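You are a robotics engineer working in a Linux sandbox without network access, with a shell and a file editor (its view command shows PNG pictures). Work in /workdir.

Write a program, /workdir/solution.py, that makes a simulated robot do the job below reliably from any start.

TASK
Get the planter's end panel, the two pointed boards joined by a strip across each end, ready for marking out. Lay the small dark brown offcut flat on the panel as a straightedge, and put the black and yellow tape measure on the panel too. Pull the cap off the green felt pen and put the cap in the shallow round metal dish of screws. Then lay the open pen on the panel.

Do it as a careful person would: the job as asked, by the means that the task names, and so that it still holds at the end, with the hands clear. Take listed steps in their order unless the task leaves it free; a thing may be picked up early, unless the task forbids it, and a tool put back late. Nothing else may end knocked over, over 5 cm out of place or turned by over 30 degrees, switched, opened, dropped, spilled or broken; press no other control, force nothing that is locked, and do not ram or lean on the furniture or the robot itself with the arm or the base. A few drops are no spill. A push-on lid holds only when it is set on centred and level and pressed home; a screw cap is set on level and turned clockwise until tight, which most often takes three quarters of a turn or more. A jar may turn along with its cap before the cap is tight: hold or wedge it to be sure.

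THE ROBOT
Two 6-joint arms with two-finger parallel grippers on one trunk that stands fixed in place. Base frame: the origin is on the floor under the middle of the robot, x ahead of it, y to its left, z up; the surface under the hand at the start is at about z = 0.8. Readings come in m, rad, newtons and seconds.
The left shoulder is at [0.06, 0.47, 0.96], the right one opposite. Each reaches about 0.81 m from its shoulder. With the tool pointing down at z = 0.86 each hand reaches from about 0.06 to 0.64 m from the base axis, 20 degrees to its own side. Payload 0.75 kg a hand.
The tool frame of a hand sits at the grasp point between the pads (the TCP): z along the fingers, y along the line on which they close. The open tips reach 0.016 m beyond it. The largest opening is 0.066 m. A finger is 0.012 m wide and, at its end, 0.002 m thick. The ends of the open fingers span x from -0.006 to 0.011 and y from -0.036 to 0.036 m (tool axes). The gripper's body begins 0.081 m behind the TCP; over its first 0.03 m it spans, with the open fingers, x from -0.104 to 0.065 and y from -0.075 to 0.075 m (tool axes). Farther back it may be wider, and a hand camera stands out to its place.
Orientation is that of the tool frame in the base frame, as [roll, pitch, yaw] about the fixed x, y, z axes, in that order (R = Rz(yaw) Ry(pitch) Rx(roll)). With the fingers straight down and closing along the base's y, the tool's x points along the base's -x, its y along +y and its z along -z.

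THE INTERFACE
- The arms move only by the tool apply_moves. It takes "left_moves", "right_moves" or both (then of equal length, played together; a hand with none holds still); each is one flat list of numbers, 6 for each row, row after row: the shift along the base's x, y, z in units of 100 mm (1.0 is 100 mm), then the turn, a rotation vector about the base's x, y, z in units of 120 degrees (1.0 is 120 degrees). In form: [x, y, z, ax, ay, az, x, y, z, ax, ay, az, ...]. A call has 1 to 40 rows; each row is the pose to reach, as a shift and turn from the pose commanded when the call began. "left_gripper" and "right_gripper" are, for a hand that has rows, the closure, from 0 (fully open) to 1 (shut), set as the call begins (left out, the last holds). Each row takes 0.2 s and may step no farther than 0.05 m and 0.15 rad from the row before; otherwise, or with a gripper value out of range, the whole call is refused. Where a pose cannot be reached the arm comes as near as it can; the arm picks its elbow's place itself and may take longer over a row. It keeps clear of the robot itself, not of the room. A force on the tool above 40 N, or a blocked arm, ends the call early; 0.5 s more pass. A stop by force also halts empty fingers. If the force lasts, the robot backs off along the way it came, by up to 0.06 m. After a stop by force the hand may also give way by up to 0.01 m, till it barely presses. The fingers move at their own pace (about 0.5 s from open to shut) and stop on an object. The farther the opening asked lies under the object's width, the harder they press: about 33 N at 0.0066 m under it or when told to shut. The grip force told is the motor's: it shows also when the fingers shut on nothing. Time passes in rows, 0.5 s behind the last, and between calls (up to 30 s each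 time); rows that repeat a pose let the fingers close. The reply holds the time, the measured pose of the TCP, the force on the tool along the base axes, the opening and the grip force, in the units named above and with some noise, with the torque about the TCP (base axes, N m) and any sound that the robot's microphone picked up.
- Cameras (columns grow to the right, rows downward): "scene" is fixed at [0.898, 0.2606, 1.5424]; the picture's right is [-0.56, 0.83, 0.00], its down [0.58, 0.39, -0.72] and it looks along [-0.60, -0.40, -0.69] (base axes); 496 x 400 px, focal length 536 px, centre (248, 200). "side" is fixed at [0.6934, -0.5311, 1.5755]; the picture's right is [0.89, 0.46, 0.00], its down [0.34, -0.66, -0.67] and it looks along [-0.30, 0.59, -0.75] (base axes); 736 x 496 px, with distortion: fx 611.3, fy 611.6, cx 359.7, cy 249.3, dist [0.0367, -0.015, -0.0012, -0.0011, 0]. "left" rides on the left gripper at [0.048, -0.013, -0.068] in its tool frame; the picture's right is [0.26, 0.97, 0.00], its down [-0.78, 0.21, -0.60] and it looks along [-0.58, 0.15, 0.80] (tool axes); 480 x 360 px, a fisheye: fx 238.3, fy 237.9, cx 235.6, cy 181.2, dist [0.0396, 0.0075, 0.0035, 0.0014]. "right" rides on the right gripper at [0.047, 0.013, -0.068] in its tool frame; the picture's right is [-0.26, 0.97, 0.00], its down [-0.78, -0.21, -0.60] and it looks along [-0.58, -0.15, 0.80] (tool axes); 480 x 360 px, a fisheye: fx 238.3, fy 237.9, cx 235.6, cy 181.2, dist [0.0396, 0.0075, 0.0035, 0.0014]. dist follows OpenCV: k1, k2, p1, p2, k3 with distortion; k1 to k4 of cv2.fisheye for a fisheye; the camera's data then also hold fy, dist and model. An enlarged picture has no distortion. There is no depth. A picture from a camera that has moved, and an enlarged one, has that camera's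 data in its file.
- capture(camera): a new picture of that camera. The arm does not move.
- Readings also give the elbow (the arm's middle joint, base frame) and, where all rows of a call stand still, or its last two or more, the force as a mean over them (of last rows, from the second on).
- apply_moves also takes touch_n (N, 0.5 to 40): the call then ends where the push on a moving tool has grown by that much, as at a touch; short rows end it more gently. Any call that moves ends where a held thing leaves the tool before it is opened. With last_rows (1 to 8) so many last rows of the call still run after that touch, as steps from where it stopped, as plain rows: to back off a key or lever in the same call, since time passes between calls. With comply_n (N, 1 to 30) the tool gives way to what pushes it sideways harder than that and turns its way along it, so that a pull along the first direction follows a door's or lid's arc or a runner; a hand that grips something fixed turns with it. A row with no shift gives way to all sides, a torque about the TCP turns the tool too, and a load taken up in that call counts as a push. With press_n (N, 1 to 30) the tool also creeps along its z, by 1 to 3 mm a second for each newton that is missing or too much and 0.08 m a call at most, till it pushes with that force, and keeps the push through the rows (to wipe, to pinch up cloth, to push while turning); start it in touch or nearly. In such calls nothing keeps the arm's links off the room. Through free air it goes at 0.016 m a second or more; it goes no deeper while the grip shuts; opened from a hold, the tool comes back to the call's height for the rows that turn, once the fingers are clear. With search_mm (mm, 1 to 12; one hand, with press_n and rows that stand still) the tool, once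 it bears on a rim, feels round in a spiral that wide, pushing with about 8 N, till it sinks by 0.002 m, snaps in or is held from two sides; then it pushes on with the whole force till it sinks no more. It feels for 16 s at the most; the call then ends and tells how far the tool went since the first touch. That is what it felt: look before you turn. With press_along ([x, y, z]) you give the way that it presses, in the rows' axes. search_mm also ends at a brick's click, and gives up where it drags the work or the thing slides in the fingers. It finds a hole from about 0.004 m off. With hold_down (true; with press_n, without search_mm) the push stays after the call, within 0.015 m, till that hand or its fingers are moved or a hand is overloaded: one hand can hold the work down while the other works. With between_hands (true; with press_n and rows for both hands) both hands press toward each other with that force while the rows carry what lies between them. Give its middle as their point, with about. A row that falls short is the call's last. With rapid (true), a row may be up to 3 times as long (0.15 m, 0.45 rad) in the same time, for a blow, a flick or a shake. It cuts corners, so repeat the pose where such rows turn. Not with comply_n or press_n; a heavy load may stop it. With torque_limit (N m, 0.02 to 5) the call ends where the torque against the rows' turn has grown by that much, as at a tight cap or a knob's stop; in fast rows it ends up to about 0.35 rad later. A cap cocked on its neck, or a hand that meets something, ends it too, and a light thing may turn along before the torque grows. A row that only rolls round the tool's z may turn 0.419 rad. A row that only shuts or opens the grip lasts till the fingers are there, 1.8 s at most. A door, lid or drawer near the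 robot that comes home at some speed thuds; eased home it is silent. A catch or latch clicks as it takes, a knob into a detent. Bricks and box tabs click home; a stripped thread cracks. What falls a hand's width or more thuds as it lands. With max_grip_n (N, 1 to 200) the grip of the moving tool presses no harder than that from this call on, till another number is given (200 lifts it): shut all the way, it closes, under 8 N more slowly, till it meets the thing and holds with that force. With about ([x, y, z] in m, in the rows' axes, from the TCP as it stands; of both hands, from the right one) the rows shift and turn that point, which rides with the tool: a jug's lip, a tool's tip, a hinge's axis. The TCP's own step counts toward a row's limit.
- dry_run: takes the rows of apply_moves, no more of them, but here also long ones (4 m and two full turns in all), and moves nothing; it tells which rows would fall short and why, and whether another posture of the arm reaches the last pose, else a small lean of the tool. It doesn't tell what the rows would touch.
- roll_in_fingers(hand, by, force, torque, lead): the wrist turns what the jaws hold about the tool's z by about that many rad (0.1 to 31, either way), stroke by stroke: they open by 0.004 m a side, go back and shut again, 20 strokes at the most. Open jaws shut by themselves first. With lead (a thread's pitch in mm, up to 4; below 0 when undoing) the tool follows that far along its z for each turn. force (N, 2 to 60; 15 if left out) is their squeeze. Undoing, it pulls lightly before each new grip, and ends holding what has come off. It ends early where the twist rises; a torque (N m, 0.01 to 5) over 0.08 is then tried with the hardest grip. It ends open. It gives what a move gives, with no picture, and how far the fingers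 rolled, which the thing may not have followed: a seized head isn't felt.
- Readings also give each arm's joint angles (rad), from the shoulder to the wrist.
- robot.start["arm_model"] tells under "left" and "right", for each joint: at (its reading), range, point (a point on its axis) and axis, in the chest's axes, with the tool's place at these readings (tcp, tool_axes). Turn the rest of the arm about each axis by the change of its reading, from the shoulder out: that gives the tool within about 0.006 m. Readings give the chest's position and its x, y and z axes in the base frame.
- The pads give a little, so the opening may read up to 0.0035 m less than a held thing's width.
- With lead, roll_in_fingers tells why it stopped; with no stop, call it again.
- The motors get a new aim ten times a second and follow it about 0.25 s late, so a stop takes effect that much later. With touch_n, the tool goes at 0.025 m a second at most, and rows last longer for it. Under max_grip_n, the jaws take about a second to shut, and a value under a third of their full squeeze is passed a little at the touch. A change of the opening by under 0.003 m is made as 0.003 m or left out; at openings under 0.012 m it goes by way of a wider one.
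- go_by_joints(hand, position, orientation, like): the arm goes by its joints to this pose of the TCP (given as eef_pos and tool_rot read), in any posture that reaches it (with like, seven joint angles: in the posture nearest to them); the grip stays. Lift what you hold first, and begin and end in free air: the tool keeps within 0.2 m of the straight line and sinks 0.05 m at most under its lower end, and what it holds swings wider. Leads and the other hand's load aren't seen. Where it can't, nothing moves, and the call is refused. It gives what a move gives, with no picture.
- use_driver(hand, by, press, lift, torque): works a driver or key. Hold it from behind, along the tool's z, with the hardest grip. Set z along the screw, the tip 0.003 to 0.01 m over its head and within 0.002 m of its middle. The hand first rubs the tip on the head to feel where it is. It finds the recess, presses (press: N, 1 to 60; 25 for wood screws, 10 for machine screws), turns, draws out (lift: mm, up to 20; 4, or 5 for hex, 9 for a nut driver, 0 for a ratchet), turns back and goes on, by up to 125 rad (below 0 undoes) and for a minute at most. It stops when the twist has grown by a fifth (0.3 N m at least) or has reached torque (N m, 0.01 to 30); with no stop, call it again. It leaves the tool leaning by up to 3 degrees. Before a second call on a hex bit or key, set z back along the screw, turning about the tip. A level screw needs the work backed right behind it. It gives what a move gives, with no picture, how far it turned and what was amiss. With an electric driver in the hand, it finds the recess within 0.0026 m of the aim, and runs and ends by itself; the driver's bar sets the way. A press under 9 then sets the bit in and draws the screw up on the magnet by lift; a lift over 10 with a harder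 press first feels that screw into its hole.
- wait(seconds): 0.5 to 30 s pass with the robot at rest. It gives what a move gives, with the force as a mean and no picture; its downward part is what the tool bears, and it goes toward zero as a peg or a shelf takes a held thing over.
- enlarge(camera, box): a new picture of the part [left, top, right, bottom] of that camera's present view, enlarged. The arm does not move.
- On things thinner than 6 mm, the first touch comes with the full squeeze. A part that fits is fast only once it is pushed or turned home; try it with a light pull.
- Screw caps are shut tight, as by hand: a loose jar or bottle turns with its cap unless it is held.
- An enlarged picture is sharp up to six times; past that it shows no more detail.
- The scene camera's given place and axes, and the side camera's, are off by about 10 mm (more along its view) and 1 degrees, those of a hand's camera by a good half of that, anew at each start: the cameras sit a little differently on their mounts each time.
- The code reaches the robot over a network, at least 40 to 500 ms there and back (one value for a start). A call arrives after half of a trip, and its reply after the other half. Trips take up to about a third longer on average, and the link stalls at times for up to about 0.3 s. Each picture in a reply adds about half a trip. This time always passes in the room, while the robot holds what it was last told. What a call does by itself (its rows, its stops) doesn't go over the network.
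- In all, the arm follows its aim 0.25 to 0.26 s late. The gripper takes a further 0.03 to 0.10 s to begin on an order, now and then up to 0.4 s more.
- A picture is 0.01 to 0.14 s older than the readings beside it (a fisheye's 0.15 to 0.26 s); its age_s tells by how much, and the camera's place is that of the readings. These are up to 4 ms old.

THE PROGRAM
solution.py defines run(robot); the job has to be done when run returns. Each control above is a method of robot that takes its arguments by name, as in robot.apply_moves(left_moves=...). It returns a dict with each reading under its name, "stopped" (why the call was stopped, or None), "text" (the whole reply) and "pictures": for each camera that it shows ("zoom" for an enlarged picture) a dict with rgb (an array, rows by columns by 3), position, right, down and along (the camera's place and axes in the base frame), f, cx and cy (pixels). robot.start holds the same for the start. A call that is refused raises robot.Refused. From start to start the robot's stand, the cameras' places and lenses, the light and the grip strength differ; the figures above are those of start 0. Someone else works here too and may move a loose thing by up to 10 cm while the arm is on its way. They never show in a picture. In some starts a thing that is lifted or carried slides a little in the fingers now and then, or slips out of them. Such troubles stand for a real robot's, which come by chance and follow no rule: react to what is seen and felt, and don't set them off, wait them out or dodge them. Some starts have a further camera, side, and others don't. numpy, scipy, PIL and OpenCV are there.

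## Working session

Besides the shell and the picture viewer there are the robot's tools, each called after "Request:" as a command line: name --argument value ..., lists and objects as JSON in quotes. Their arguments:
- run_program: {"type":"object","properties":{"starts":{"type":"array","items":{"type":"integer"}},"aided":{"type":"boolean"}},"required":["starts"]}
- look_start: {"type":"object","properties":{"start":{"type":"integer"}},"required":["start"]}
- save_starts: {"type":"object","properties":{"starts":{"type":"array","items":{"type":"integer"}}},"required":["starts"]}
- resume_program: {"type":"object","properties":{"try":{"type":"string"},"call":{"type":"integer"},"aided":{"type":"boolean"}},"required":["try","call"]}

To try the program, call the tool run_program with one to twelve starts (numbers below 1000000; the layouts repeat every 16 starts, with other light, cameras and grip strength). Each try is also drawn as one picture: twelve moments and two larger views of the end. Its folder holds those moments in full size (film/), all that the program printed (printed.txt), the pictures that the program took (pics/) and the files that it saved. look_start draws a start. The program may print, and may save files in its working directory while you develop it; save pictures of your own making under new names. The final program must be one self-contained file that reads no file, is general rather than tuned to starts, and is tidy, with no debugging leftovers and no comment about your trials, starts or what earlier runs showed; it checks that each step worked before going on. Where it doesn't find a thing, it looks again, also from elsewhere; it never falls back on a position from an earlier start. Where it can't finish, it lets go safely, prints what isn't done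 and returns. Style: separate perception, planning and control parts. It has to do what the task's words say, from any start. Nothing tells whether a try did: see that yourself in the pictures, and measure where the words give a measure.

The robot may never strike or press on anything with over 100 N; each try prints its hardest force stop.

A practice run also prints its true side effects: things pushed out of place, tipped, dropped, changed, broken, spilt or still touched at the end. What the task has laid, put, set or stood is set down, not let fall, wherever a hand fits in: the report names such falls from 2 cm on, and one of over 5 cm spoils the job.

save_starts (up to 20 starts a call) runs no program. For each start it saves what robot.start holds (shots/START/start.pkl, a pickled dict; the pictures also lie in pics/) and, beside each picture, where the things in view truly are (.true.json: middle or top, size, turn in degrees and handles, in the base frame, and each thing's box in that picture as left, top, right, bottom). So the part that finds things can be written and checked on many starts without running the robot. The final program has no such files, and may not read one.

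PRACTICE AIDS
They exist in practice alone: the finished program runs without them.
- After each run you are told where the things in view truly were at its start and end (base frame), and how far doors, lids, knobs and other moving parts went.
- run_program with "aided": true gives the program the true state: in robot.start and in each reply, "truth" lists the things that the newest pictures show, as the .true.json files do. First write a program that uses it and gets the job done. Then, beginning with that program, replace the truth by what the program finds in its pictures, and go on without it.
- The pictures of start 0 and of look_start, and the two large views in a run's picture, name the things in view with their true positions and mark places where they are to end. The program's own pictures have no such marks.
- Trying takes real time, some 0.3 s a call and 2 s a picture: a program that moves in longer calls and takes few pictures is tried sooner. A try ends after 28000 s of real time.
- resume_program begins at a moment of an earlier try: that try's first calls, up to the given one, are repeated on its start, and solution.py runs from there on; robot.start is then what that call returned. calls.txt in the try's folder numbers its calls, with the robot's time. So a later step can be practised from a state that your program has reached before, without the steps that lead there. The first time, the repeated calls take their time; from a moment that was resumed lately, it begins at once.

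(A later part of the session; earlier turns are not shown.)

Request:
run_program --starts '[0,1,3,4,5,6,7,9,10,11,12,13]'

```text
start 0: the program ran to its end; ended at 313 s after 164 calls; force stops 0; side effects: none; picture: runs/019_start0/film.png
truly, at the start (base frame, m): dark offcut middle [0.5, 0.1, 0.81], turned -90.0 degrees; planter end panel middle [0.52, -0.07, 0.819], turned 0.0 degrees; tape measure middle [0.44, -0.25, 0.827], turned 0.0 degrees; felt pen middle [0.32, 0.142, 0.804], turned -91.0 degrees; tape lock middle [0.478, -0.25, 0.833], slid to -0.0 (shut 0.0, open 0.008); tape hook middle [0.45, -0.25, 0.806], slid to -0.0 (shut 0.0, open 0.056); pen cap middle [0.261, 0.142, 0.805], turned -91.0 degrees; wood screw middle [0.455, 0.249, 0.807], turned -12.0 degrees; wood screw middle [0.474, 0.249, 0.807], turned -12.0 degrees; wood screw middle [0.467, 0.251, 0.807], turned 168.0 degrees; screw dish middle [0.48, 0.25, 0.808], turned -90.0 degrees; wood screw middle [0.493, 0.249, 0.807], turned -12.0 degrees; wood screw middle [0.486, 0.251, 0.807], turned 168.0 degrees; wood chip middle [0.628, -0.222, 0.801], turned -30.0 degrees; wood screw middle [0.505, 0.251, 0.807], turned 168.0 degrees; brown screw box left flap middle [0.648, 0.164, 0.91], turned to 6.0 degrees (shut 0.0, open 110.0)
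truly, at the end (base frame, m): dark offcut middle [0.451, -0.017, 0.829], turned 0.0 degrees; planter end panel middle [0.52, -0.07, 0.819], turned 0.0 degrees; tape measure middle [0.44, -0.25, 0.827], turned 0.0 degrees; felt pen middle [0.32, 0.142, 0.804], turned -91.0 degrees; tape lock middle [0.478, -0.25, 0.833], slid to -0.0 (shut 0.0, open 0.008); tape hook middle [0.45, -0.25, 0.806], slid to -0.0 (shut 0.0, open 0.056); wood screw middle [0.467, 0.251, 0.807], turned 168.0 degrees; wood screw middle [0.455, 0.249, 0.807], turned -12.0 degrees; wood screw middle [0.486, 0.251, 0.807], turned 168.0 degrees; wood screw middle [0.474, 0.249, 0.807], turned -12.0 degrees; screw dish middle [0.48, 0.25, 0.808], turned -90.0 degrees; wood screw middle [0.505, 0.251, 0.807], turned 168.0 degrees; wood screw middle [0.493, 0.249, 0.807], turned -12.0 degrees; wood chip middle [0.619, 0.367, 0.801], turned 25.0 degrees; pen cap middle [0.261, 0.142, 0.805], turned -91.0 degrees; short batten middle [0.663, -0.603, 0.827], turned 0.0 degrees
truly, parts that move: tape lock slides from 0 (shut) to 8 (open) mm: -0 at the start, -0 to -0 on the way, -0 at the end; tape hook slides from 0 (shut) to 56 (open) mm: -0 at the start, -0 to -0 on the way, -0 at the end; brown screw box left flap turns from 0 (shut) to 110 (open) degrees: 6 at the start, 6 to 6 on the way, 6 at the end; brown screw box lid turns from 0 (shut) to 170 (open) degrees: 177.2 at the start, 177.2 to 177.2 on the way, 177.2 at the end; brown screw box lock tab turns from -89 (shut) to 110 (open) degrees: 22 at the start, 22 to 22 on the way, 22 at the end; brown screw box right flap turns from 0 (shut) to 110 (open) degrees: 14 at the start, 14 to 14 on the way, 14 at the end
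[0] FAULT plan
[62] FAULT poked
[73] no hand can take the offcut as it lies; making way
[164] Done: the panel is ready for marking out
164 calls

start 1: the program ran to its end; ended at 259 s after 147 calls; force stops 0; side effects: none; picture: runs/019_start1/film.png
truly, at the start (base frame, m): dark offcut middle [0.55, 0.15, 0.81], turned -90.0 degrees; planter end panel middle [0.57, -0.02, 0.819], turned 0.0 degrees; tape measure middle [0.49, -0.2, 0.827], turned 0.0 degrees; felt pen middle [0.37, 0.192, 0.804], turned -91.0 degrees; tape lock middle [0.528, -0.2, 0.833], slid to -0.0 (shut 0.0, open 0.008); tape hook middle [0.5, -0.2, 0.806], slid to -0.0 (shut 0.0, open 0.056); pen cap middle [0.311, 0.192, 0.805], turned -91.0 degrees
truly, at the end (base frame, m): dark offcut middle [0.5, 0.033, 0.829], turned 0.0 degrees; planter end panel middle [0.57, -0.021, 0.819], turned 0.0 degrees; tape measure middle [0.49, -0.2, 0.827], turned 0.0 degrees; felt pen middle [0.37, 0.192, 0.804], turned -91.0 degrees; wood screw middle [0.505, 0.299, 0.807], turned -12.0 degrees; wood screw middle [0.517, 0.301, 0.807], turned 168.0 degrees; wood screw middle [0.524, 0.299, 0.807], turned -12.0 degrees; wood screw middle [0.536, 0.301, 0.807], turned 168.0 degrees; screw dish middle [0.53, 0.3, 0.808], turned -90.0 degrees; pen cap middle [0.311, 0.192, 0.805], turned -91.0 degrees; wood screw middle [0.543, 0.299, 0.807], turned -12.0 degrees; wood screw middle [0.555, 0.301, 0.807], turned 168.0 degrees; tape lock middle [0.528, -0.2, 0.833], slid to -0.0 (shut 0.0, open 0.008); tape hook middle [0.5, -0.2, 0.806], slid to -0.0 (shut 0.0, open 0.056)
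truly, parts that move: tape lock slides from 0 (shut) to 8 (open) mm: -0 at the start, -0 to -0 on the way, -0 at the end; tape hook slides from 0 (shut) to 56 (open) mm: -0 at the start, -0 to -0 on the way, -0 at the end; brown screw box left flap turns from 0 (shut) to 110 (open) degrees: 6 at the start, 6 to 6 on the way, 6 at the end; brown screw box lock tab turns from -89 (shut) to 110 (open) degrees: 22 at the start, 22 to 22 on the way, 22 at the end; brown screw box lid turns from 0 (shut) to 170 (open) degrees: 177.2 at the start, 177.2 to 177.2 on the way, 177.2 at the end
[0] FAULT plan
[71] FAULT drop
[74] FAULT slip; trying again
[147] Done: the panel is ready for marking out
147 calls

start 3: the program ran to its end; ended at 275 s after 138 calls; force stops 0; side effects: none; picture: runs/019_start3/film.png
truly, at the start (base frame, m): dark offcut middle [0.5, 0.1, 0.81], turned -90.0 degrees; planter end panel middle [0.52, -0.07, 0.819], turned 0.0 degrees; tape measure middle [0.44, -0.25, 0.827], turned 0.0 degrees; felt pen middle [0.32, 0.142, 0.804], turned -91.0 degrees; pen cap middle [0.261, 0.142, 0.805], turned -91.0 degrees; wood screw middle [0.455, 0.249, 0.807], turned -12.0 degrees; wood screw middle [0.474, 0.249, 0.807], turned -12.0 degrees; wood screw middle [0.467, 0.251, 0.807], turned 168.0 degrees; screw dish middle [0.48, 0.25, 0.808], turned -90.0 degrees; wood screw middle [0.493, 0.249, 0.807], turned -12.0 degrees; wood screw middle [0.486, 0.251, 0.807], turned 168.0 degrees; wood screw middle [0.505, 0.251, 0.807], turned 168.0 degrees; tape lock middle [0.478, -0.25, 0.833], slid to -0.0 (shut 0.0, open 0.008); brown screw box left flap middle [0.648, 0.164, 0.91], turned to 6.0 degrees (shut 0.0, open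 110.0); brown screw box lock tab middle [0.703, 0.112, 0.912], turned to 22.0 degrees (shut -89.0, open 110.0); brown screw box middle [0.713, 0.142, 0.854], turned -18.0 degrees
truly, at the end (base frame, m): dark offcut middle [0.45, -0.018, 0.829], turned 0.0 degrees; planter end panel middle [0.52, -0.07, 0.819], turned 0.0 degrees; tape measure middle [0.44, -0.25, 0.827], turned 0.0 degrees; felt pen middle [0.32, 0.142, 0.804], turned -91.0 degrees; tape lock middle [0.478, -0.25, 0.833], slid to -0.0 (shut 0.0, open 0.008); wood screw middle [0.467, 0.251, 0.807], turned 168.0 degrees; wood screw middle [0.455, 0.249, 0.807], turned -12.0 degrees; started screw middle [0.62, -0.604, 0.845], turned -90.0 degrees; wood screw middle [0.486, 0.251, 0.807], turned 168.0 degrees; wood screw middle [0.474, 0.249, 0.807], turned -12.0 degrees; screw dish middle [0.48, 0.25, 0.808], turned -90.0 degrees; wood screw middle [0.505, 0.251, 0.807], turned 168.0 degrees; wood screw middle [0.493, 0.249, 0.807], turned -12.0 degrees; wood chip middle [0.619, 0.367, 0.801], turned 25.0 degrees; pen cap middle [0.261, 0.142, 0.805], turned -91.0 degrees; short batten middle [0.663, -0.604, 0.827], turned 0.0 degrees
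truly, parts that move: tape lock slides from 0 (shut) to 8 (open) mm: -0 at the start, -0 to -0 on the way, -0 at the end; brown screw box left flap turns from 0 (shut) to 110 (open) degrees: 6 at the start, 6 to 6 on the way, 6 at the end; brown screw box lock tab turns from -89 (shut) to 110 (open) degrees: 22 at the start, 22 to 22 on the way, 22 at the end; brown screw box lid turns from 0 (shut) to 170 (open) degrees: 177.2 at the start, 177.2 to 177.2 on the way, 177.2 at the end; brown screw box right flap turns from 0 (shut) to 110 (open) degrees: 14 at the start, 14 to 14 on the way, 14 at the end; tape hook slides from 0 (shut) to 56 (open) mm: -0 at the start, -0 to -0 on the way, -0 at the end
[0] FAULT plan
[63] FAULT drop
[66] FAULT slip; trying again
[138] Done: the panel is ready for marking out
138 calls

start 4: the program ran to its end; ended at 280 s after 156 calls; force stops 0; side effects: none; picture: runs/019_start4/film.png
truly, at the start (base frame, m): dark offcut middle [0.55, 0.15, 0.81], turned -90.0 degrees; planter end panel middle [0.57, -0.02, 0.819], turned 0.0 degrees; tape measure middle [0.49, -0.2, 0.827], turned 0.0 degrees; felt pen middle [0.37, 0.192, 0.804], turned -91.0 degrees; pen cap middle [0.311, 0.192, 0.805], turned -91.0 degrees; tape lock middle [0.528, -0.2, 0.833], slid to -0.0 (shut 0.0, open 0.008); wood screw middle [0.505, 0.299, 0.807], turned -12.0 degrees; wood screw middle [0.517, 0.301, 0.807], turned 168.0 degrees; wood screw middle [0.524, 0.299, 0.807], turned -12.0 degrees; screw dish middle [0.53, 0.3, 0.808], turned -90.0 degrees; wood screw middle [0.536, 0.301, 0.807], turned 168.0 degrees; wood screw middle [0.543, 0.299, 0.807], turned -12.0 degrees; wood screw middle [0.555, 0.301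, 0.807], turned 168.0 degrees; brown screw box left flap middle [0.698, 0.214, 0.91], turned to 6.0 degrees (shut 0.0, open 110.0); brown screw box lock tab middle [0.753, 0.163, 0.912], turned to 22.0 degrees (shut -89.0, open 110.0); brown screw box lid middle [0.788, 0.27, 0.913], turned to 177.2 degrees (shut 0.0, open 170.0)
truly, at the end (base frame, m): dark offcut middle [0.501, 0.034, 0.829], turned 0.0 degrees; planter end panel middle [0.57, -0.02, 0.819], turned 0.0 degrees; tape measure middle [0.49, -0.2, 0.827], turned 0.0 degrees; felt pen middle [0.37, 0.192, 0.804], turned -91.0 degrees; wood screw middle [0.517, 0.301, 0.807], turned 168.0 degrees; wood screw middle [0.505, 0.299, 0.807], turned -12.0 degrees; wood screw middle [0.524, 0.299, 0.807], turned -12.0 degrees; wood screw middle [0.536, 0.301, 0.807], turned 168.0 degrees; screw dish middle [0.53, 0.3, 0.808], turned -90.0 degrees; pen cap middle [0.311, 0.192, 0.805], turned -91.0 degrees; wood screw middle [0.543, 0.299, 0.807], turned -12.0 degrees; wood screw middle [0.555, 0.301, 0.807], turned 168.0 degrees; started screw middle [0.67, -0.553, 0.845], turned -90.0 degrees; tape lock middle [0.528, -0.2, 0.833], slid to -0.0 (shut 0.0, open 0.008)
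truly, parts that move: tape lock slides from 0 (shut) to 8 (open) mm: -0 at the start, -0 to -0 on the way, -0 at the end; brown screw box left flap turns from 0 (shut) to 110 (open) degrees: 6 at the start, 6 to 6 on the way, 6 at the end; brown screw box lock tab turns from -89 (shut) to 110 (open) degrees: 22 at the start, 22 to 22 on the way, 22 at the end; brown screw box lid turns from 0 (shut) to 170 (open) degrees: 177.2 at the start, 177.2 to 177.2 on the way, 177.2 at the end; brown screw box right flap turns from 0 (shut) to 110 (open) degrees: 14 at the start, 14 to 14 on the way, 14 at the end; tape hook slides from 0 (shut) to 56 (open) mm: -0 at the start, -0 to -0 on the way, -0 at the end
[0] FAULT plan
[77] FAULT drop
[80] FAULT slip; trying again
[156] Done: the panel is ready for marking out
156 calls

start 5: the program ran to its end; ended at 283 s after 137 calls; force stops 0; side effects: none; picture: runs/019_start5/film.png
truly, at the start (base frame, m): dark offcut middle [0.5, 0.15, 0.81], turned -90.0 degrees; planter end panel middle [0.52, -0.02, 0.819], turned 0.0 degrees; tape measure middle [0.44, -0.2, 0.827], turned 0.0 degrees; felt pen middle [0.32, 0.192, 0.804], turned -91.0 degrees; tape lock middle [0.478, -0.2, 0.833], slid to -0.0 (shut 0.0, open 0.008); pen cap middle [0.261, 0.192, 0.805], turned -91.0 degrees; tape hook middle [0.45, -0.2, 0.806], slid to -0.0 (shut 0.0, open 0.056); wood screw middle [0.455, 0.299, 0.807], turned -12.0 degrees; wood screw middle [0.474, 0.299, 0.807], turned -12.0 degrees; wood screw middle [0.467, 0.301, 0.807], turned 168.0 degrees; screw dish middle [0.48, 0.3, 0.808], turned -90.0 degrees; wood screw middle [0.493, 0.299, 0.807], turned -12.0 degrees; wood screw middle [0.486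, 0.301, 0.807], turned 168.0 degrees; wood screw middle [0.505, 0.301, 0.807], turned 168.0 degrees; brown screw box left flap middle [0.648, 0.214, 0.91], turned to 6.0 degrees (shut 0.0, open 110.0); wood chip middle [0.628, -0.172, 0.801], turned -30.0 degrees
truly, at the end (base frame, m): dark offcut middle [0.449, 0.034, 0.829], turned 0.0 degrees; planter end panel middle [0.52, -0.02, 0.819], turned 0.0 degrees; tape measure middle [0.44, -0.2, 0.827], turned 0.0 degrees; felt pen middle [0.32, 0.192, 0.804], turned -91.0 degrees; wood screw middle [0.467, 0.301, 0.807], turned 168.0 degrees; wood screw middle [0.455, 0.299, 0.807], turned -12.0 degrees; wood screw middle [0.486, 0.301, 0.807], turned 168.0 degrees; wood screw middle [0.474, 0.299, 0.807], turned -12.0 degrees; screw dish middle [0.48, 0.3, 0.808], turned -90.0 degrees; wood screw middle [0.505, 0.301, 0.807], turned 168.0 degrees; wood screw middle [0.493, 0.299, 0.807], turned -12.0 degrees; pen cap middle [0.261, 0.192, 0.805], turned -91.0 degrees; tape lock middle [0.478, -0.2, 0.833], slid to -0.0 (shut 0.0, open 0.008); tape hook middle [0.45, -0.2, 0.806], slid to -0.0 (shut 0.0, open 0.056); short batten middle [0.663, -0.553, 0.827], turned 0.0 degrees; pointed picket middle [0.619, -0.716, 0.809], turned -90.0 degrees
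truly, parts that move: tape lock slides from 0 (shut) to 8 (open) mm: -0 at the start, -0 to -0 on the way, -0 at the end; tape hook slides from 0 (shut) to 56 (open) mm: -0 at the start, -0 to -0 on the way, -0 at the end; brown screw box left flap turns from 0 (shut) to 110 (open) degrees: 6 at the start, 6 to 6 on the way, 6 at the end; brown screw box lid turns from 0 (shut) to 170 (open) degrees: 177.2 at the start, 177.2 to 177.2 on the way, 177.2 at the end; brown screw box lock tab turns from -89 (shut) to 110 (open) degrees: 22 at the start, 22 to 22 on the way, 22 at the end
[0] FAULT plan
[63] FAULT drop
[66] FAULT slip; trying again
[137] Done: the panel is ready for marking out
137 calls

start 6: the program ran to its end; ended at 334 s after 195 calls; force stops 0; side effects: none; picture: runs/019_start6/film.png
truly, at the start (base frame, m): dark offcut middle [0.5, 0.1, 0.81], turned -90.0 degrees; planter end panel middle [0.52, -0.07, 0.819], turned 0.0 degrees; tape measure middle [0.44, -0.25, 0.827], turned 0.0 degrees; felt pen middle [0.32, 0.142, 0.804], turned -91.0 degrees; pen cap middle [0.261, 0.142, 0.805], turned -91.0 degrees; tape lock middle [0.478, -0.25, 0.833], slid to -0.0 (shut 0.0, open 0.008); wood screw middle [0.455, 0.249, 0.807], turned -12.0 degrees; tape hook middle [0.45, -0.25, 0.806], slid to -0.0 (shut 0.0, open 0.056); wood screw middle [0.474, 0.249, 0.807], turned -12.0 degrees; wood screw middle [0.467, 0.251, 0.807], turned 168.0 degrees; screw dish middle [0.48, 0.25, 0.808], turned -90.0 degrees; wood screw middle [0.493, 0.249, 0.807], turned -12.0 degrees; wood screw middle [0.486, 0.251, 0.807], turned 168.0 degrees; brown screw box left flap middle [0.648, 0.164, 0.91], turned to 6.0 degrees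 (shut 0.0, open 110.0); brown screw box lock tab middle [0.703, 0.113, 0.912], turned to 22.0 degrees (shut -89.0, open 110.0)
truly, at the end (base frame, m): dark offcut middle [0.45, -0.012, 0.829], turned 0.0 degrees; planter end panel middle [0.52, -0.067, 0.819], turned 0.0 degrees; tape measure middle [0.44, -0.25, 0.827], turned 0.0 degrees; felt pen middle [0.32, 0.142, 0.804], turned -91.0 degrees; tape lock middle [0.478, -0.25, 0.833], slid to -0.0 (shut 0.0, open 0.008); tape hook middle [0.45, -0.25, 0.806], slid to -0.0 (shut 0.0, open 0.056); wood screw middle [0.467, 0.251, 0.807], turned 168.0 degrees; wood screw middle [0.455, 0.249, 0.807], turned -12.0 degrees; wood screw middle [0.486, 0.251, 0.807], turned 168.0 degrees; wood screw middle [0.474, 0.249, 0.807], turned -12.0 degrees; screw dish middle [0.48, 0.25, 0.808], turned -90.0 degrees; wood screw middle [0.505, 0.251, 0.807], turned 168.0 degrees; wood screw middle [0.493, 0.249, 0.807], turned -12.0 degrees; wood chip middle [0.619, 0.367, 0.801], turned 25.0 degrees; pen cap middle [0.261, 0.142, 0.805], turned -91.0 degrees; short batten middle [0.663, -0.603, 0.827], turned 0.0 degrees
truly, parts that move: tape lock slides from 0 (shut) to 8 (open) mm: -0 at the start, -0 to -0 on the way, -0 at the end; tape hook slides from 0 (shut) to 56 (open) mm: -0 at the start, -0 to -0 on the way, -0 at the end; brown screw box left flap turns from 0 (shut) to 110 (open) degrees: 6 at the start, 6 to 6 on the way, 6 at the end; brown screw box lock tab turns from -89 (shut) to 110 (open) degrees: 22 at the start, 22 to 22 on the way, 22 at the end; brown screw box lid turns from 0 (shut) to 170 (open) degrees: 177.2 at the start, 177.2 to 177.2 on the way, 177.2 at the end; brown screw box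 right flap turns from 0 (shut) to 110 (open) degrees: 14 at the start, 14 to 14 on the way, 14 at the end
[0] FAULT plan
[66] FAULT drop
[69] FAULT slip; trying again
[82] no hand can take the offcut as it lies; making way
[110] no hand can take the offcut as it lies; making way
[195] Done: the panel is ready for marking out
195 calls

start 7: the program ran to its end; ended at 421 s after 243 calls; force stops 0; side effects: none; picture: runs/019_start7/film.png
truly, at the start (base frame, m): dark offcut middle [0.55, 0.15, 0.81], turned -90.0 degrees; planter end panel middle [0.57, -0.02, 0.819], turned 0.0 degrees; tape measure middle [0.49, -0.2, 0.827], turned 0.0 degrees; felt pen middle [0.37, 0.192, 0.804], turned -91.0 degrees; tape lock middle [0.528, -0.2, 0.833], slid to -0.0 (shut 0.0, open 0.008); pen cap middle [0.311, 0.192, 0.805], turned -91.0 degrees; wood screw middle [0.505, 0.299, 0.807], turned -12.0 degrees; wood screw middle [0.524, 0.299, 0.807], turned -12.0 degrees; wood screw middle [0.517, 0.301, 0.807], turned 168.0 degrees; screw dish middle [0.53, 0.3, 0.808], turned -90.0 degrees; wood screw middle [0.543, 0.299, 0.807], turned -12.0 degrees; wood screw middle [0.536, 0.301, 0.807], turned 168.0 degrees; wood screw middle [0.555, 0.301, 0.807], turned 168.0 degrees
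truly, at the end (base frame, m): dark offcut middle [0.5, 0.04, 0.829], turned -2.0 degrees; planter end panel middle [0.57, -0.018, 0.819], turned -1.0 degrees; tape measure middle [0.49, -0.2, 0.827], turned 0.0 degrees; felt pen middle [0.37, 0.192, 0.804], turned -91.0 degrees; wood screw middle [0.517, 0.301, 0.807], turned 168.0 degrees; wood screw middle [0.505, 0.299, 0.807], turned -12.0 degrees; wood screw middle [0.524, 0.299, 0.807], turned -12.0 degrees; wood screw middle [0.536, 0.301, 0.807], turned 168.0 degrees; screw dish middle [0.53, 0.3, 0.808], turned -90.0 degrees; pen cap middle [0.311, 0.192, 0.805], turned -91.0 degrees; wood screw middle [0.543, 0.299, 0.807], turned -12.0 degrees; wood screw middle [0.555, 0.301, 0.807], turned 168.0 degrees; tape lock middle [0.528, -0.2, 0.833], slid to -0.0 (shut 0.0, open 0.008)
truly, parts that move: tape lock slides from 0 (shut) to 8 (open) mm: -0 at the start, -0 to -0 on the way, -0 at the end; brown screw box left flap turns from 0 (shut) to 110 (open) degrees: 6 at the start, 6 to 6 on the way, 6 at the end; brown screw box lock tab turns from -89 (shut) to 110 (open) degrees: 22 at the start, 22 to 22 on the way, 22 at the end; brown screw box lid turns from 0 (shut) to 170 (open) degrees: 177.2 at the start, 177.2 to 177.2 on the way, 177.2 at the end; brown screw box right flap turns from 0 (shut) to 110 (open) degrees: 14 at the start, 14 to 14 on the way, 14 at the end; tape hook slides from 0 (shut) to 56 (open) mm: -0 at the start, -0 to -0 on the way, -0 at the end
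[0] FAULT plan
[54] no hand can take the offcut as it lies; making way
[108] FAULT drop
[111] FAULT slip; trying again
[123] no hand can take the offcut as it lies; making way
[151] no hand can take the offcut as it lies; making way
[243] Done: the panel is ready for marking out
243 calls

start 9: the program ran to its end; ended at 345 s after 186 calls; force stops 0; side effects: none; picture: runs/019_start9/film.png
truly, at the start (base frame, m): dark offcut middle [0.5, 0.1, 0.81], turned -90.0 degrees; planter end panel middle [0.52, -0.07, 0.819], turned 0.0 degrees; tape measure middle [0.44, -0.25, 0.827], turned 0.0 degrees; felt pen middle [0.32, 0.142, 0.804], turned -91.0 degrees; tape lock middle [0.478, -0.25, 0.833], slid to -0.0 (shut 0.0, open 0.008); tape hook middle [0.45, -0.25, 0.806], slid to -0.0 (shut 0.0, open 0.056); pen cap middle [0.261, 0.142, 0.805], turned -91.0 degrees; wood chip middle [0.628, -0.222, 0.801], turned -30.0 degrees; wood screw middle [0.455, 0.249, 0.807], turned -12.0 degrees; wood screw middle [0.474, 0.249, 0.807], turned -12.0 degrees; wood screw middle [0.467, 0.251, 0.807], turned 168.0 degrees; screw dish middle [0.48, 0.25, 0.808], turned -90.0 degrees; wood screw middle [0.493, 0.249, 0.807], turned -12.0 degrees; wood screw middle [0.486, 0.251, 0.807], turned 168.0 degrees; wood screw middle [0.505, 0.251, 0.807], turned 168.0 degrees; brown screw box left flap middle [0.648, 0.164, 0.91], turned to 6.0 degrees (shut 0.0, open 110.0)
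truly, at the end (base frame, m): dark offcut middle [0.452, -0.009, 0.829], turned -1.0 degrees; planter end panel middle [0.52, -0.068, 0.819], turned -1.0 degrees; tape measure middle [0.44, -0.25, 0.827], turned 0.0 degrees; felt pen middle [0.32, 0.142, 0.804], turned -91.0 degrees; tape lock middle [0.478, -0.25, 0.833], slid to -0.0 (shut 0.0, open 0.008); wood screw middle [0.467, 0.251, 0.807], turned 168.0 degrees; tape hook middle [0.45, -0.25, 0.806], slid to -0.0 (shut 0.0, open 0.056); wood screw middle [0.455, 0.249, 0.807], turned -12.0 degrees; wood screw middle [0.486, 0.251, 0.807], turned 168.0 degrees; wood screw middle [0.474, 0.249, 0.807], turned -12.0 degrees; screw dish middle [0.48, 0.25, 0.808], turned -90.0 degrees; wood screw middle [0.505, 0.251, 0.807], turned 168.0 degrees; wood screw middle [0.493, 0.249, 0.807], turned -12.0 degrees; wood chip middle [0.619, 0.367, 0.801], turned 25.0 degrees; pen cap middle [0.261, 0.142, 0.805], turned -91.0 degrees; short batten middle [0.663, -0.604, 0.827], turned 0.0 degrees
truly, parts that move: tape lock slides from 0 (shut) to 8 (open) mm: -0 at the start, -0 to -0 on the way, -0 at the end; tape hook slides from 0 (shut) to 56 (open) mm: -0 at the start, -0 to -0 on the way, -0 at the end; brown screw box left flap turns from 0 (shut) to 110 (open) degrees: 6 at the start, 6 to 6 on the way, 6 at the end; brown screw box lock tab turns from -89 (shut) to 110 (open) degrees: 22 at the start, 22 to 22 on the way, 22 at the end; brown screw box lid turns from 0 (shut) to 170 (open) degrees: 177.2 at the start, 177.2 to 177.2 on the way, 177.2 at the end
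[0] FAULT plan
[69] FAULT drop
[72] FAULT slip; trying again
[85] no hand can take the offcut as it lies; making way
[186] Done: the panel is ready for marking out
186 calls

start 10: the program ran to its end; ended at 243 s after 140 calls; force stops 0; side effects: none; picture: runs/019_start10/film.png
truly, at the start (base frame, m): dark offcut middle [0.55, 0.15, 0.81], turned -90.0 degrees; planter end panel middle [0.57, -0.02, 0.819], turned 0.0 degrees; tape measure middle [0.49, -0.2, 0.827], turned 0.0 degrees; felt pen middle [0.37, 0.192, 0.804], turned -91.0 degrees; tape hook middle [0.5, -0.2, 0.806], slid to -0.0 (shut 0.0, open 0.056); tape lock middle [0.528, -0.2, 0.833], slid to -0.0 (shut 0.0, open 0.008); pen cap middle [0.311, 0.192, 0.805], turned -91.0 degrees
truly, at the end (base frame, m): dark offcut middle [0.55, 0.15, 0.81], turned -90.0 degrees; planter end panel middle [0.57, -0.02, 0.819], turned 0.0 degrees; tape measure middle [0.586, -0.083, 0.845], turned 1.0 degrees; felt pen middle [0.37, 0.192, 0.804], turned -91.0 degrees; wood screw middle [0.517, 0.301, 0.807], turned 168.0 degrees; wood screw middle [0.505, 0.299, 0.807], turned -12.0 degrees; wood screw middle [0.524, 0.299, 0.807], turned -12.0 degrees; wood screw middle [0.536, 0.301, 0.807], turned 168.0 degrees; screw dish middle [0.53, 0.3, 0.808], turned -90.0 degrees; pen cap middle [0.311, 0.192, 0.805], turned -91.0 degrees; wood screw middle [0.543, 0.299, 0.807], turned -12.0 degrees; wood screw middle [0.555, 0.301, 0.807], turned 168.0 degrees
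truly, parts that move: tape hook slides from 0 (shut) to 56 (open) mm: -0 at the start, -0 to -0 on the way, -0 at the end; tape lock slides from 0 (shut) to 8 (open) mm: -0 at the start, -0 to -0 on the way, -0 at the end; brown screw box left flap turns from 0 (shut) to 110 (open) degrees: 6 at the start, 6 to 6 on the way, 6 at the end; brown screw box lock tab turns from -89 (shut) to 110 (open) degrees: 22 at the start, 22 to 22 on the way, 22 at the end; brown screw box lid turns from 0 (shut) to 170 (open) degrees: 177.2 at the start, 177.2 to 177.2 on the way, 177.2 at the end; brown screw box right flap turns from 0 (shut) to 110 (open) degrees: 14 at the start, 14 to 14 on the way, 14 at the end
[0] FAULT plan
[64] FAULT drop
[67] FAULT slip; trying again
[140] Done: the panel is ready for marking out
140 calls

start 11: the program ran to its end; ended at 269 s after 139 calls; force stops 0; side effects: none; picture: runs/019_start11/film.png
truly, at the start (base frame, m): dark offcut middle [0.5, 0.15, 0.81], turned -90.0 degrees; planter end panel middle [0.52, -0.02, 0.819], turned 0.0 degrees; tape measure middle [0.44, -0.2, 0.827], turned 0.0 degrees; felt pen middle [0.32, 0.192, 0.804], turned -91.0 degrees; pen cap middle [0.261, 0.192, 0.805], turned -91.0 degrees; tape lock middle [0.478, -0.2, 0.833], slid to -0.0 (shut 0.0, open 0.008); tape hook middle [0.45, -0.2, 0.806], slid to -0.0 (shut 0.0, open 0.056); wood screw middle [0.455, 0.299, 0.807], turned -12.0 degrees; wood screw middle [0.474, 0.299, 0.807], turned -12.0 degrees; wood screw middle [0.467, 0.301, 0.807], turned 168.0 degrees; screw dish middle [0.48, 0.3, 0.808], turned -90.0 degrees; wood screw middle [0.493, 0.299, 0.807], turned -12.0 degrees; wood screw middle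 [0.486, 0.301, 0.807], turned 168.0 degrees; wood screw middle [0.505, 0.301, 0.807], turned 168.0 degrees; brown screw box left flap middle [0.648, 0.214, 0.91], turned to 6.0 degrees (shut 0.0, open 110.0); wood chip middle [0.628, -0.172, 0.801], turned -30.0 degrees
truly, at the end (base frame, m): dark offcut middle [0.5, 0.15, 0.81], turned -90.0 degrees; planter end panel middle [0.521, -0.023, 0.819], turned 0.0 degrees; tape measure middle [0.528, -0.086, 0.845], turned 1.0 degrees; felt pen middle [0.32, 0.192, 0.804], turned -91.0 degrees; wood screw middle [0.467, 0.301, 0.807], turned 168.0 degrees; wood screw middle [0.455, 0.299, 0.807], turned -12.0 degrees; wood screw middle [0.486, 0.301, 0.807], turned 168.0 degrees; wood screw middle [0.474, 0.299, 0.807], turned -12.0 degrees; screw dish middle [0.48, 0.3, 0.808], turned -90.0 degrees; wood screw middle [0.505, 0.301, 0.807], turned 168.0 degrees; wood screw middle [0.493, 0.299, 0.807], turned -12.0 degrees; pen cap middle [0.261, 0.192, 0.805], turned -91.0 degrees; wood chip middle [0.619, 0.417, 0.801], turned 25.0 degrees; short batten middle [0.663, -0.553, 0.827], turned 0.0 degrees; pointed picket middle [0.619, -0.716, 0.809], turned -90.0 degrees
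truly, parts that move: tape lock slides from 0 (shut) to 8 (open) mm: -0 at the start, -0 to -0 on the way, -0 at the end; tape hook slides from 0 (shut) to 56 (open) mm: -0 at the start, -0 to -0 on the way, -0 at the end; brown screw box left flap turns from 0 (shut) to 110 (open) degrees: 6 at the start, 6 to 6 on the way, 6 at the end; brown screw box lid turns from 0 (shut) to 170 (open) degrees: 177.2 at the start, 177.2 to 177.2 on the way, 177.2 at the end; brown screw box lock tab turns from -89 (shut) to 110 (open) degrees: 22 at the start, 22 to 22 on the way, 22 at the end; brown screw box right flap turns from 0 (shut) to 110 (open) degrees: 14 at the start, 14 to 14 on the way, 14 at the end
[0] FAULT plan
[64] FAULT drop
[67] FAULT slip; trying again
[139] Done: the panel is ready for marking out
139 calls

start 12: the program ran to its end; ended at 294 s after 142 calls; force stops 0; side effects: none; picture: runs/019_start12/film.png
truly, at the start (base frame, m): dark offcut middle [0.5, 0.1, 0.81], turned -90.0 degrees; planter end panel middle [0.52, -0.07, 0.819], turned 0.0 degrees; tape measure middle [0.44, -0.25, 0.827], turned 0.0 degrees; felt pen middle [0.32, 0.142, 0.804], turned -91.0 degrees; tape lock middle [0.478, -0.25, 0.833], slid to -0.0 (shut 0.0, open 0.008); tape hook middle [0.45, -0.25, 0.806], slid to -0.0 (shut 0.0, open 0.056); pen cap middle [0.261, 0.142, 0.805], turned -91.0 degrees; wood screw middle [0.455, 0.249, 0.807], turned -12.0 degrees; wood screw middle [0.474, 0.249, 0.807], turned -12.0 degrees; wood screw middle [0.467, 0.251, 0.807], turned 168.0 degrees; screw dish middle [0.48, 0.25, 0.808], turned -90.0 degrees; wood screw middle [0.493, 0.249, 0.807], turned -12.0 degrees; wood screw middle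 [0.486, 0.251, 0.807], turned 168.0 degrees; wood screw middle [0.505, 0.251, 0.807], turned 168.0 degrees; brown screw box left flap middle [0.648, 0.164, 0.91], turned to 6.0 degrees (shut 0.0, open 110.0)
truly, at the end (base frame, m): dark offcut middle [0.5, 0.1, 0.81], turned -90.0 degrees; planter end panel middle [0.52, -0.07, 0.819], turned 0.0 degrees; tape measure middle [0.527, -0.123, 0.835], turned 0.0 degrees; felt pen middle [0.32, 0.142, 0.804], turned -91.0 degrees; wood screw middle [0.467, 0.251, 0.807], turned 168.0 degrees; wood screw middle [0.455, 0.249, 0.807], turned -12.0 degrees; wood screw middle [0.486, 0.251, 0.807], turned 168.0 degrees; wood screw middle [0.474, 0.249, 0.807], turned -12.0 degrees; screw dish middle [0.48, 0.25, 0.808], turned -90.0 degrees; started screw middle [0.62, -0.603, 0.845], turned -90.0 degrees; wood screw middle [0.505, 0.251, 0.807], turned 168.0 degrees; wood screw middle [0.493, 0.249, 0.807], turned -12.0 degrees; wood chip middle [0.619, 0.367, 0.801], turned 25.0 degrees; pen cap middle [0.261, 0.142, 0.805], turned -91.0 degrees; short batten middle [0.663, -0.603, 0.827], turned 0.0 degrees
truly, parts that move: tape lock slides from 0 (shut) to 8 (open) mm: -0 at the start, -0 to -0 on the way, 0 at the end; tape hook slides from 0 (shut) to 56 (open) mm: -0 at the start, -0 to -0 on the way, -0 at the end; brown screw box left flap turns from 0 (shut) to 110 (open) degrees: 6 at the start, 6 to 6 on the way, 6 at the end; brown screw box lid turns from 0 (shut) to 170 (open) degrees: 177.2 at the start, 177.2 to 177.2 on the way, 177.2 at the end; brown screw box lock tab turns from -89 (shut) to 110 (open) degrees: 22 at the start, 22 to 22 on the way, 22 at the end; brown screw box right flap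 turns from 0 (shut) to 110 (open) degrees: 14 at the start, 14 to 14 on the way, 14 at the end
[0] FAULT plan
[63] FAULT drop
[66] FAULT slip; trying again
[142] Done: the panel is ready for marking out
142 calls

start 13: the program ran to its end; ended at 251 s after 144 calls; force stops 0; side effects: none; picture: runs/019_start13/film.png
truly, at the start (base frame, m): dark offcut middle [0.55, 0.15, 0.81], turned -90.0 degrees; planter end panel middle [0.57, -0.02, 0.819], turned 0.0 degrees; tape measure middle [0.49, -0.2, 0.827], turned 0.0 degrees; felt pen middle [0.37, 0.192, 0.804], turned -91.0 degrees; tape lock middle [0.528, -0.2, 0.833], slid to -0.0 (shut 0.0, open 0.008); pen cap middle [0.311, 0.192, 0.805], turned -91.0 degrees
truly, at the end (base frame, m): dark offcut middle [0.55, 0.15, 0.81], turned -90.0 degrees; planter end panel middle [0.57, -0.02, 0.819], turned 0.0 degrees; tape measure middle [0.576, -0.072, 0.835], turned 1.0 degrees; felt pen middle [0.37, 0.192, 0.804], turned -91.0 degrees; wood screw middle [0.517, 0.301, 0.807], turned 168.0 degrees; wood screw middle [0.505, 0.299, 0.807], turned -12.0 degrees; wood screw middle [0.524, 0.299, 0.807], turned -12.0 degrees; wood screw middle [0.536, 0.301, 0.807], turned 168.0 degrees; screw dish middle [0.53, 0.3, 0.808], turned -90.0 degrees; pen cap middle [0.311, 0.192, 0.805], turned -91.0 degrees; wood screw middle [0.543, 0.299, 0.807], turned -12.0 degrees; wood screw middle [0.555, 0.301, 0.807], turned 168.0 degrees
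truly, parts that move: tape lock slides from 0 (shut) to 8 (open) mm: -0 at the start, -0 to -0 on the way, 0 at the end; brown screw box left flap turns from 0 (shut) to 110 (open) degrees: 6 at the start, 6 to 6 on the way, 6 at the end; brown screw box lock tab turns from -89 (shut) to 110 (open) degrees: 22 at the start, 22 to 22 on the way, 22 at the end; brown screw box lid turns from 0 (shut) to 170 (open) degrees: 177.2 at the start, 177.2 to 177.2 on the way, 177.2 at the end; tape hook slides from 0 (shut) to 56 (open) mm: -0 at the start, -0 to -0 on the way, -0 at the end; brown screw box right flap turns from 0 (shut) to 110 (open) degrees: 14 at the start, 14 to 14 on the way, 14 at the end
[0] FAULT plan
[66] FAULT drop
[69] FAULT slip; trying again
[144] Done: the panel is ready for marking out
144 calls
```

```bash
cd /workdir/runs && for s in 6 7 9; do echo == $s; sed -n '/find_clutter/,$p' 019_start$s/log.txt | grep -E 'find (offcut|panel)|making|lower|FAULT d|PANEL [0-9] ->' | awk '/confirm PANEL/{k=$7 $8 $9; split($0,a,"PANEL"); if (substr(a[3],1,12)==last) next; last=substr(a[3],1,12); print "      panel" substr(a[3],1,34); next} {print}' | cut -c1-150; done
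```

```text
== 6
      panel [524.1 -69.6 800. ] yaw 0.4 pitch
[60] lower left [502. 102. 819.] yaw -89 lean 40 miss [-0.8  0.9 -1.7] 0.4deg n=5 F=[-17.4, 10.5, 6.0] w=0.066 t=138.9
FAULT drop offcut [467.  15. 875.]
  [82] #14 find offcut 4 -> OFFCUT [467.9  40.3 819.5] yaw 1.6 pitch 0 c=0.74 s=0.87/3.9 1.6s
      panel [523.5 -69.  800. ] yaw 0.3 pitch
no hand can take the offcut as it lies; making way
      panel [523.6 -68.6 800. ] yaw 0.4 pitch
[97] lower left [472. -17. 838.] yaw -46 lean 31 miss [ 1.1 -1.5  1.5] 0.5deg n=6 F=[11.0, -14.9, 9.3] w=0.0 t=195.3
  [110] #27 find offcut 4 -> OFFCUT [467.3  55.  810.5] yaw -0.6 pitch -0 c=0.81 s=0.84/3.6 0.7s
      panel [523.4 -66.2 800. ] yaw 0.2 pitch
no hand can take the offcut as it lies; making way
      panel [523.5 -65.9 800. ] yaw 0.3 pitch
[124] lower left [401.  34. 826.] yaw -46 lean 30 miss [-0.4 -0.4 -1.4] 0.4deg n=5 F=[-10.7, 12.9, 4.4] w=0.0 t=235.8
  [138] #40 find offcut 4 -> OFFCUT [518.4  72.6 810.5] yaw 7.7 pitch 0 c=0.87 s=0.89/3.9 0.7s
      panel [523.4 -66.4 800. ] yaw 0.3 pitch
      panel [523.6 -66.4 800. ] yaw 0.5 pitch
[150] lower left [518.  72. 822.] yaw 8 lean 40 miss [ 0.3 -0.2 -0.8] 0.2deg n=6 F=[-0.3, -1.4, 4.9] w=0.066 t=271.3
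      panel [523.4 -65.8 800. ] yaw 0.3 pitch
[167] lower left [454. -12. 840.] yaw 0 lean 40 miss [ 0.5 -0.2 -0.9] 0.3deg n=6 F=[1.3, -2.7, 10.5] w=0.0489 t=289.2
  [182] #59 find offcut 4 -> OFFCUT [453.9 -11.7 829.5] yaw 0.1 pitch -0 c=0.75 s=0.79/3.2 0.5s
      panel [522.9 -67.1 800. ] yaw -0.1 pitc
      panel [523.5 -67.2 800. ] yaw 0.1 pitch
      panel [523.4 -66.7 800. ] yaw 0.2 pitch
== 7
      panel [566.8 -20.1 800. ] yaw -0.4 pitc
  [54] #12 find offcut 3 -> OFFCUT [614.2 173.5 810.5] yaw 92.0 pitch 0 c=0.70 s=0.73/1.6 0.9s
no hand can take the offcut as it lies; making way
      panel [567.1 -20.5 800. ] yaw -0.1 pitc
[77] lower left [658. 175. 827.] yaw -13 lean 40 miss [-0.6 -0.3 -0.8] 0.3deg n=6 F=[-13.1, 7.3, 5.1] w=0.0 t=169.0
  [90] #21 find offcut 4 -> OFFCUT [531.2 172.  810.5] yaw 84.7 pitch -0 c=0.82 s=0.85/3.5 0.7s
      panel [566.2 -20.4 800. ] yaw -0.1 pitc
      panel [566.3 -20.4 800. ] yaw -0.1 pitc
[102] lower left [532. 172. 820.] yaw -96 lean 35 miss [ 1.  -0.8 -0.9] 0.3deg n=5 F=[3.4, -0.7, 5.5] w=0.0658 t=211.6
FAULT drop offcut [504.  58. 868.]
  [123] #34 find offcut 4 -> OFFCUT [505.7  86.9 819.9] yaw 0.4 pitch -0 c=0.72 s=0.85/3.9 0.8s
      panel [566.2 -19.8 800. ] yaw -0.1 pitc
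no hand can take the offcut as it lies; making way
      panel [566.3 -19.2 800. ] yaw -0.2 pitc
[138] lower left [508.  29. 838.] yaw -40 lean 30 miss [ 0.6 -1.1  1.4] 0.3deg n=6 F=[6.9, -7.8, 10.8] w=0.0 t=270.2
  [151] #47 find offcut 4 -> OFFCUT [505.2 101.9 810.5] yaw -1.2 pitch -0 c=0.79 s=0.80/3.3 0.5s
      panel [565.6 -17.3 800. ] yaw -0.7 pitc
no hand can take the offcut as it lies; making way
      panel [565.5 -16.7 800. ] yaw -0.6 pitc
[165] lower left [439.  83. 825.] yaw -41 lean 30 miss [-0.9  0.1 -2.6] 0.5deg n=5 F=[-1.3, 0.4, 5.4] w=0.0 t=314.0
  [180] #60 find offcut 4 -> OFFCUT [555.7 114.8 810.5] yaw 6.0 pitch -0 c=0.83 s=0.85/3.7 0.5s
      panel [565.5 -17.3 800. ] yaw -0.6 pitc
      panel [565.6 -16.8 800. ] yaw -0.8 pitc
[194] lower left [557. 115. 826.] yaw 7 lean 40 miss [ 1.2 -0.1  0.8] 0.6deg n=8 F=[-3.8, 5.8, 6.9] w=0.0655 t=355.9
      panel [566.1 -17.1 800. ] yaw -0.8 pitc
[216] lower left [498.  36. 842.] yaw -1 lean 40 miss [ 1.  -1.4 -0.7] 0.5deg n=11 F=[10.8, -18.0, 5.5] w=0.049 t=381.4
  [230] #79 find offcut 4 -> OFFCUT [497.4  39.4 829.5] yaw -2.0 pitch -0 c=0.76 s=0.78/3.6 0.6s
      panel [566. -18. 800.] yaw -0.8 pitch -
      panel [566.2 -17.9 800. ] yaw -0.9 pitc
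== 9
      panel [521.7 -68.1 800. ] yaw 0.2 pitch
[63] lower left [503. 102. 822.] yaw -90 lean 35 miss [1.1 0.5 0.7] 0.4deg n=6 F=[4.4, -1.8, 5.7] w=0.066 t=151.9
FAULT drop offcut [473.  33. 871.]
  [85] #14 find offcut 4 -> OFFCUT [467.5  42.1 820. ] yaw 174.6 pitch -2 c=0.73 s=0.86/3.9 1.2s
      panel [521.3 -68.  800. ] yaw 0.1 pitch
no hand can take the offcut as it lies; making way
      panel [521.5 -68.2 800. ] yaw 0.2 pitch
[98] lower left [462. -17. 837.] yaw -46 lean 30 miss [-1.1  0.2  0.5] 0.3deg n=4 F=[-16.5, 17.4, 6.7] w=0.0 t=209.2
  [112] #27 find offcut 4 -> OFFCUT [469.4  59.5 810.5] yaw -0.9 pitch -0 c=0.80 s=0.82/3.7 0.8s
      panel [521.2 -65.5 800. ] yaw -0.5 pitc
[124] lower left [470.  58. 828.] yaw -1 lean 35 miss [ 0.7 -0.8  4.4] 0.5deg n=5 F=[1.2, -3.2, 10.3] w=0.0572 t=248.4
      panel [521.5 -65.8 800. ] yaw -0.8 pitc
[146] lower left [454. -12. 846.] yaw -1 lean 36 miss [ 0.4 -0.8 -0.4] 0.3deg n=12 F=[-12.9, 18.1, 7.0] w=0.0489 t=275.4
  [162] #46 find offcut 4 -> OFFCUT [453.6  -8.3 829.5] yaw -1.4 pitch -0 c=0.72 s=0.77/3.6 0.5s
      panel [521.1 -67.1 800. ] yaw -0.8 pitc
      panel [521.8 -67.  800. ] yaw -0.8 pitc
      panel [521.6 -67.1 800. ] yaw -0.7 pitc
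```

```bash
cd /workdir; ls; cat build.sh; wc -l src/*; ls dev; cat dev/plan.py; ls runs 2>/dev/null | tail -5
```

```text
build.sh
dev
pics
runs
shots
show_truth.py
solution.py
src
start0
#!/bin/bash
cd /workdir
case $1 in
 aided) cat src/[0-9]*.py dev/aided.py dev/rec.py > solution.py;;
 dev) cat src/[0-9]*.py dev/rec.py > solution.py;;
 scen) cat src/[0-9]*.py dev/rec.py dev/keys.py dev/plan.py dev/scen.py > solution.py;;
 final) cat src/[0-9]*.py > solution.py;;
esac
python -c "import ast;ast.parse(open('solution.py').read())" && wc -l solution.py
  182 src/10_geometry.py
  153 src/15_shapes.py
  266 src/20_views.py
   70 src/25_scene.py
  297 src/30_finding.py
  224 src/40_planning.py
  125 src/60_motion.py
  478 src/70_job.py
 1795 total
aided.py
base.py
c1.py
c2.py
c3.py
c4.py
c5.py
c6.py
cam.py
e1.py
e2.py
e3.py
f1.py
f2.py
f3.py
f4.py
fingerviews.pkl
g1.py
g2.py
g3.py
g4.py
g5.py
g6.py
g7.py
gmap.py
h1.py
h2.pkl
h2.py
h3.py
h4.py
h5.py
keys.py
kin.py
lib.py
map0.pkl
mc.py
mc2.py
mc3.py
mc4.py
mc5.py
mont.py
plan.py
probe1.py
probe2.py
probe3.py
probe4.py
rec.py
scen.py
sub.py
t1.py
t10.py
t11.py
t12.py
t13.py
t2.py
t3.py
t4.py
t5.py
t6.py
t7.py
t8.py
t9.py
true_0.pkl
true_1.pkl
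true_5.pkl
_PLAN={0:'S_push();S_only("offcut")',1:'S_slip("offcut",.3);S_only("offcut")',3:'S_slip("offcut",.4);S_only("offcut")',4:'S_slip("offcut",.5);S_only("offcut")',
5:'S_slip("offcut",.6);S_only("offcut")',6:'S_slip("offcut",.7);S_only("offcut")',7:'S_slip("offcut",.8);S_only("offcut")',9:'S_slip("offcut",.55);S_only("offcut")',
10:'S_slip("tape",.4);S_only("tape")',11:'S_slip("tape",.55);S_only("tape")',12:'S_slip("tape",.7);S_only("tape")',13:'S_slip("tape",.62);S_only("tape")'}
019_start4
019_start5
019_start6
019_start7
019_start9
```

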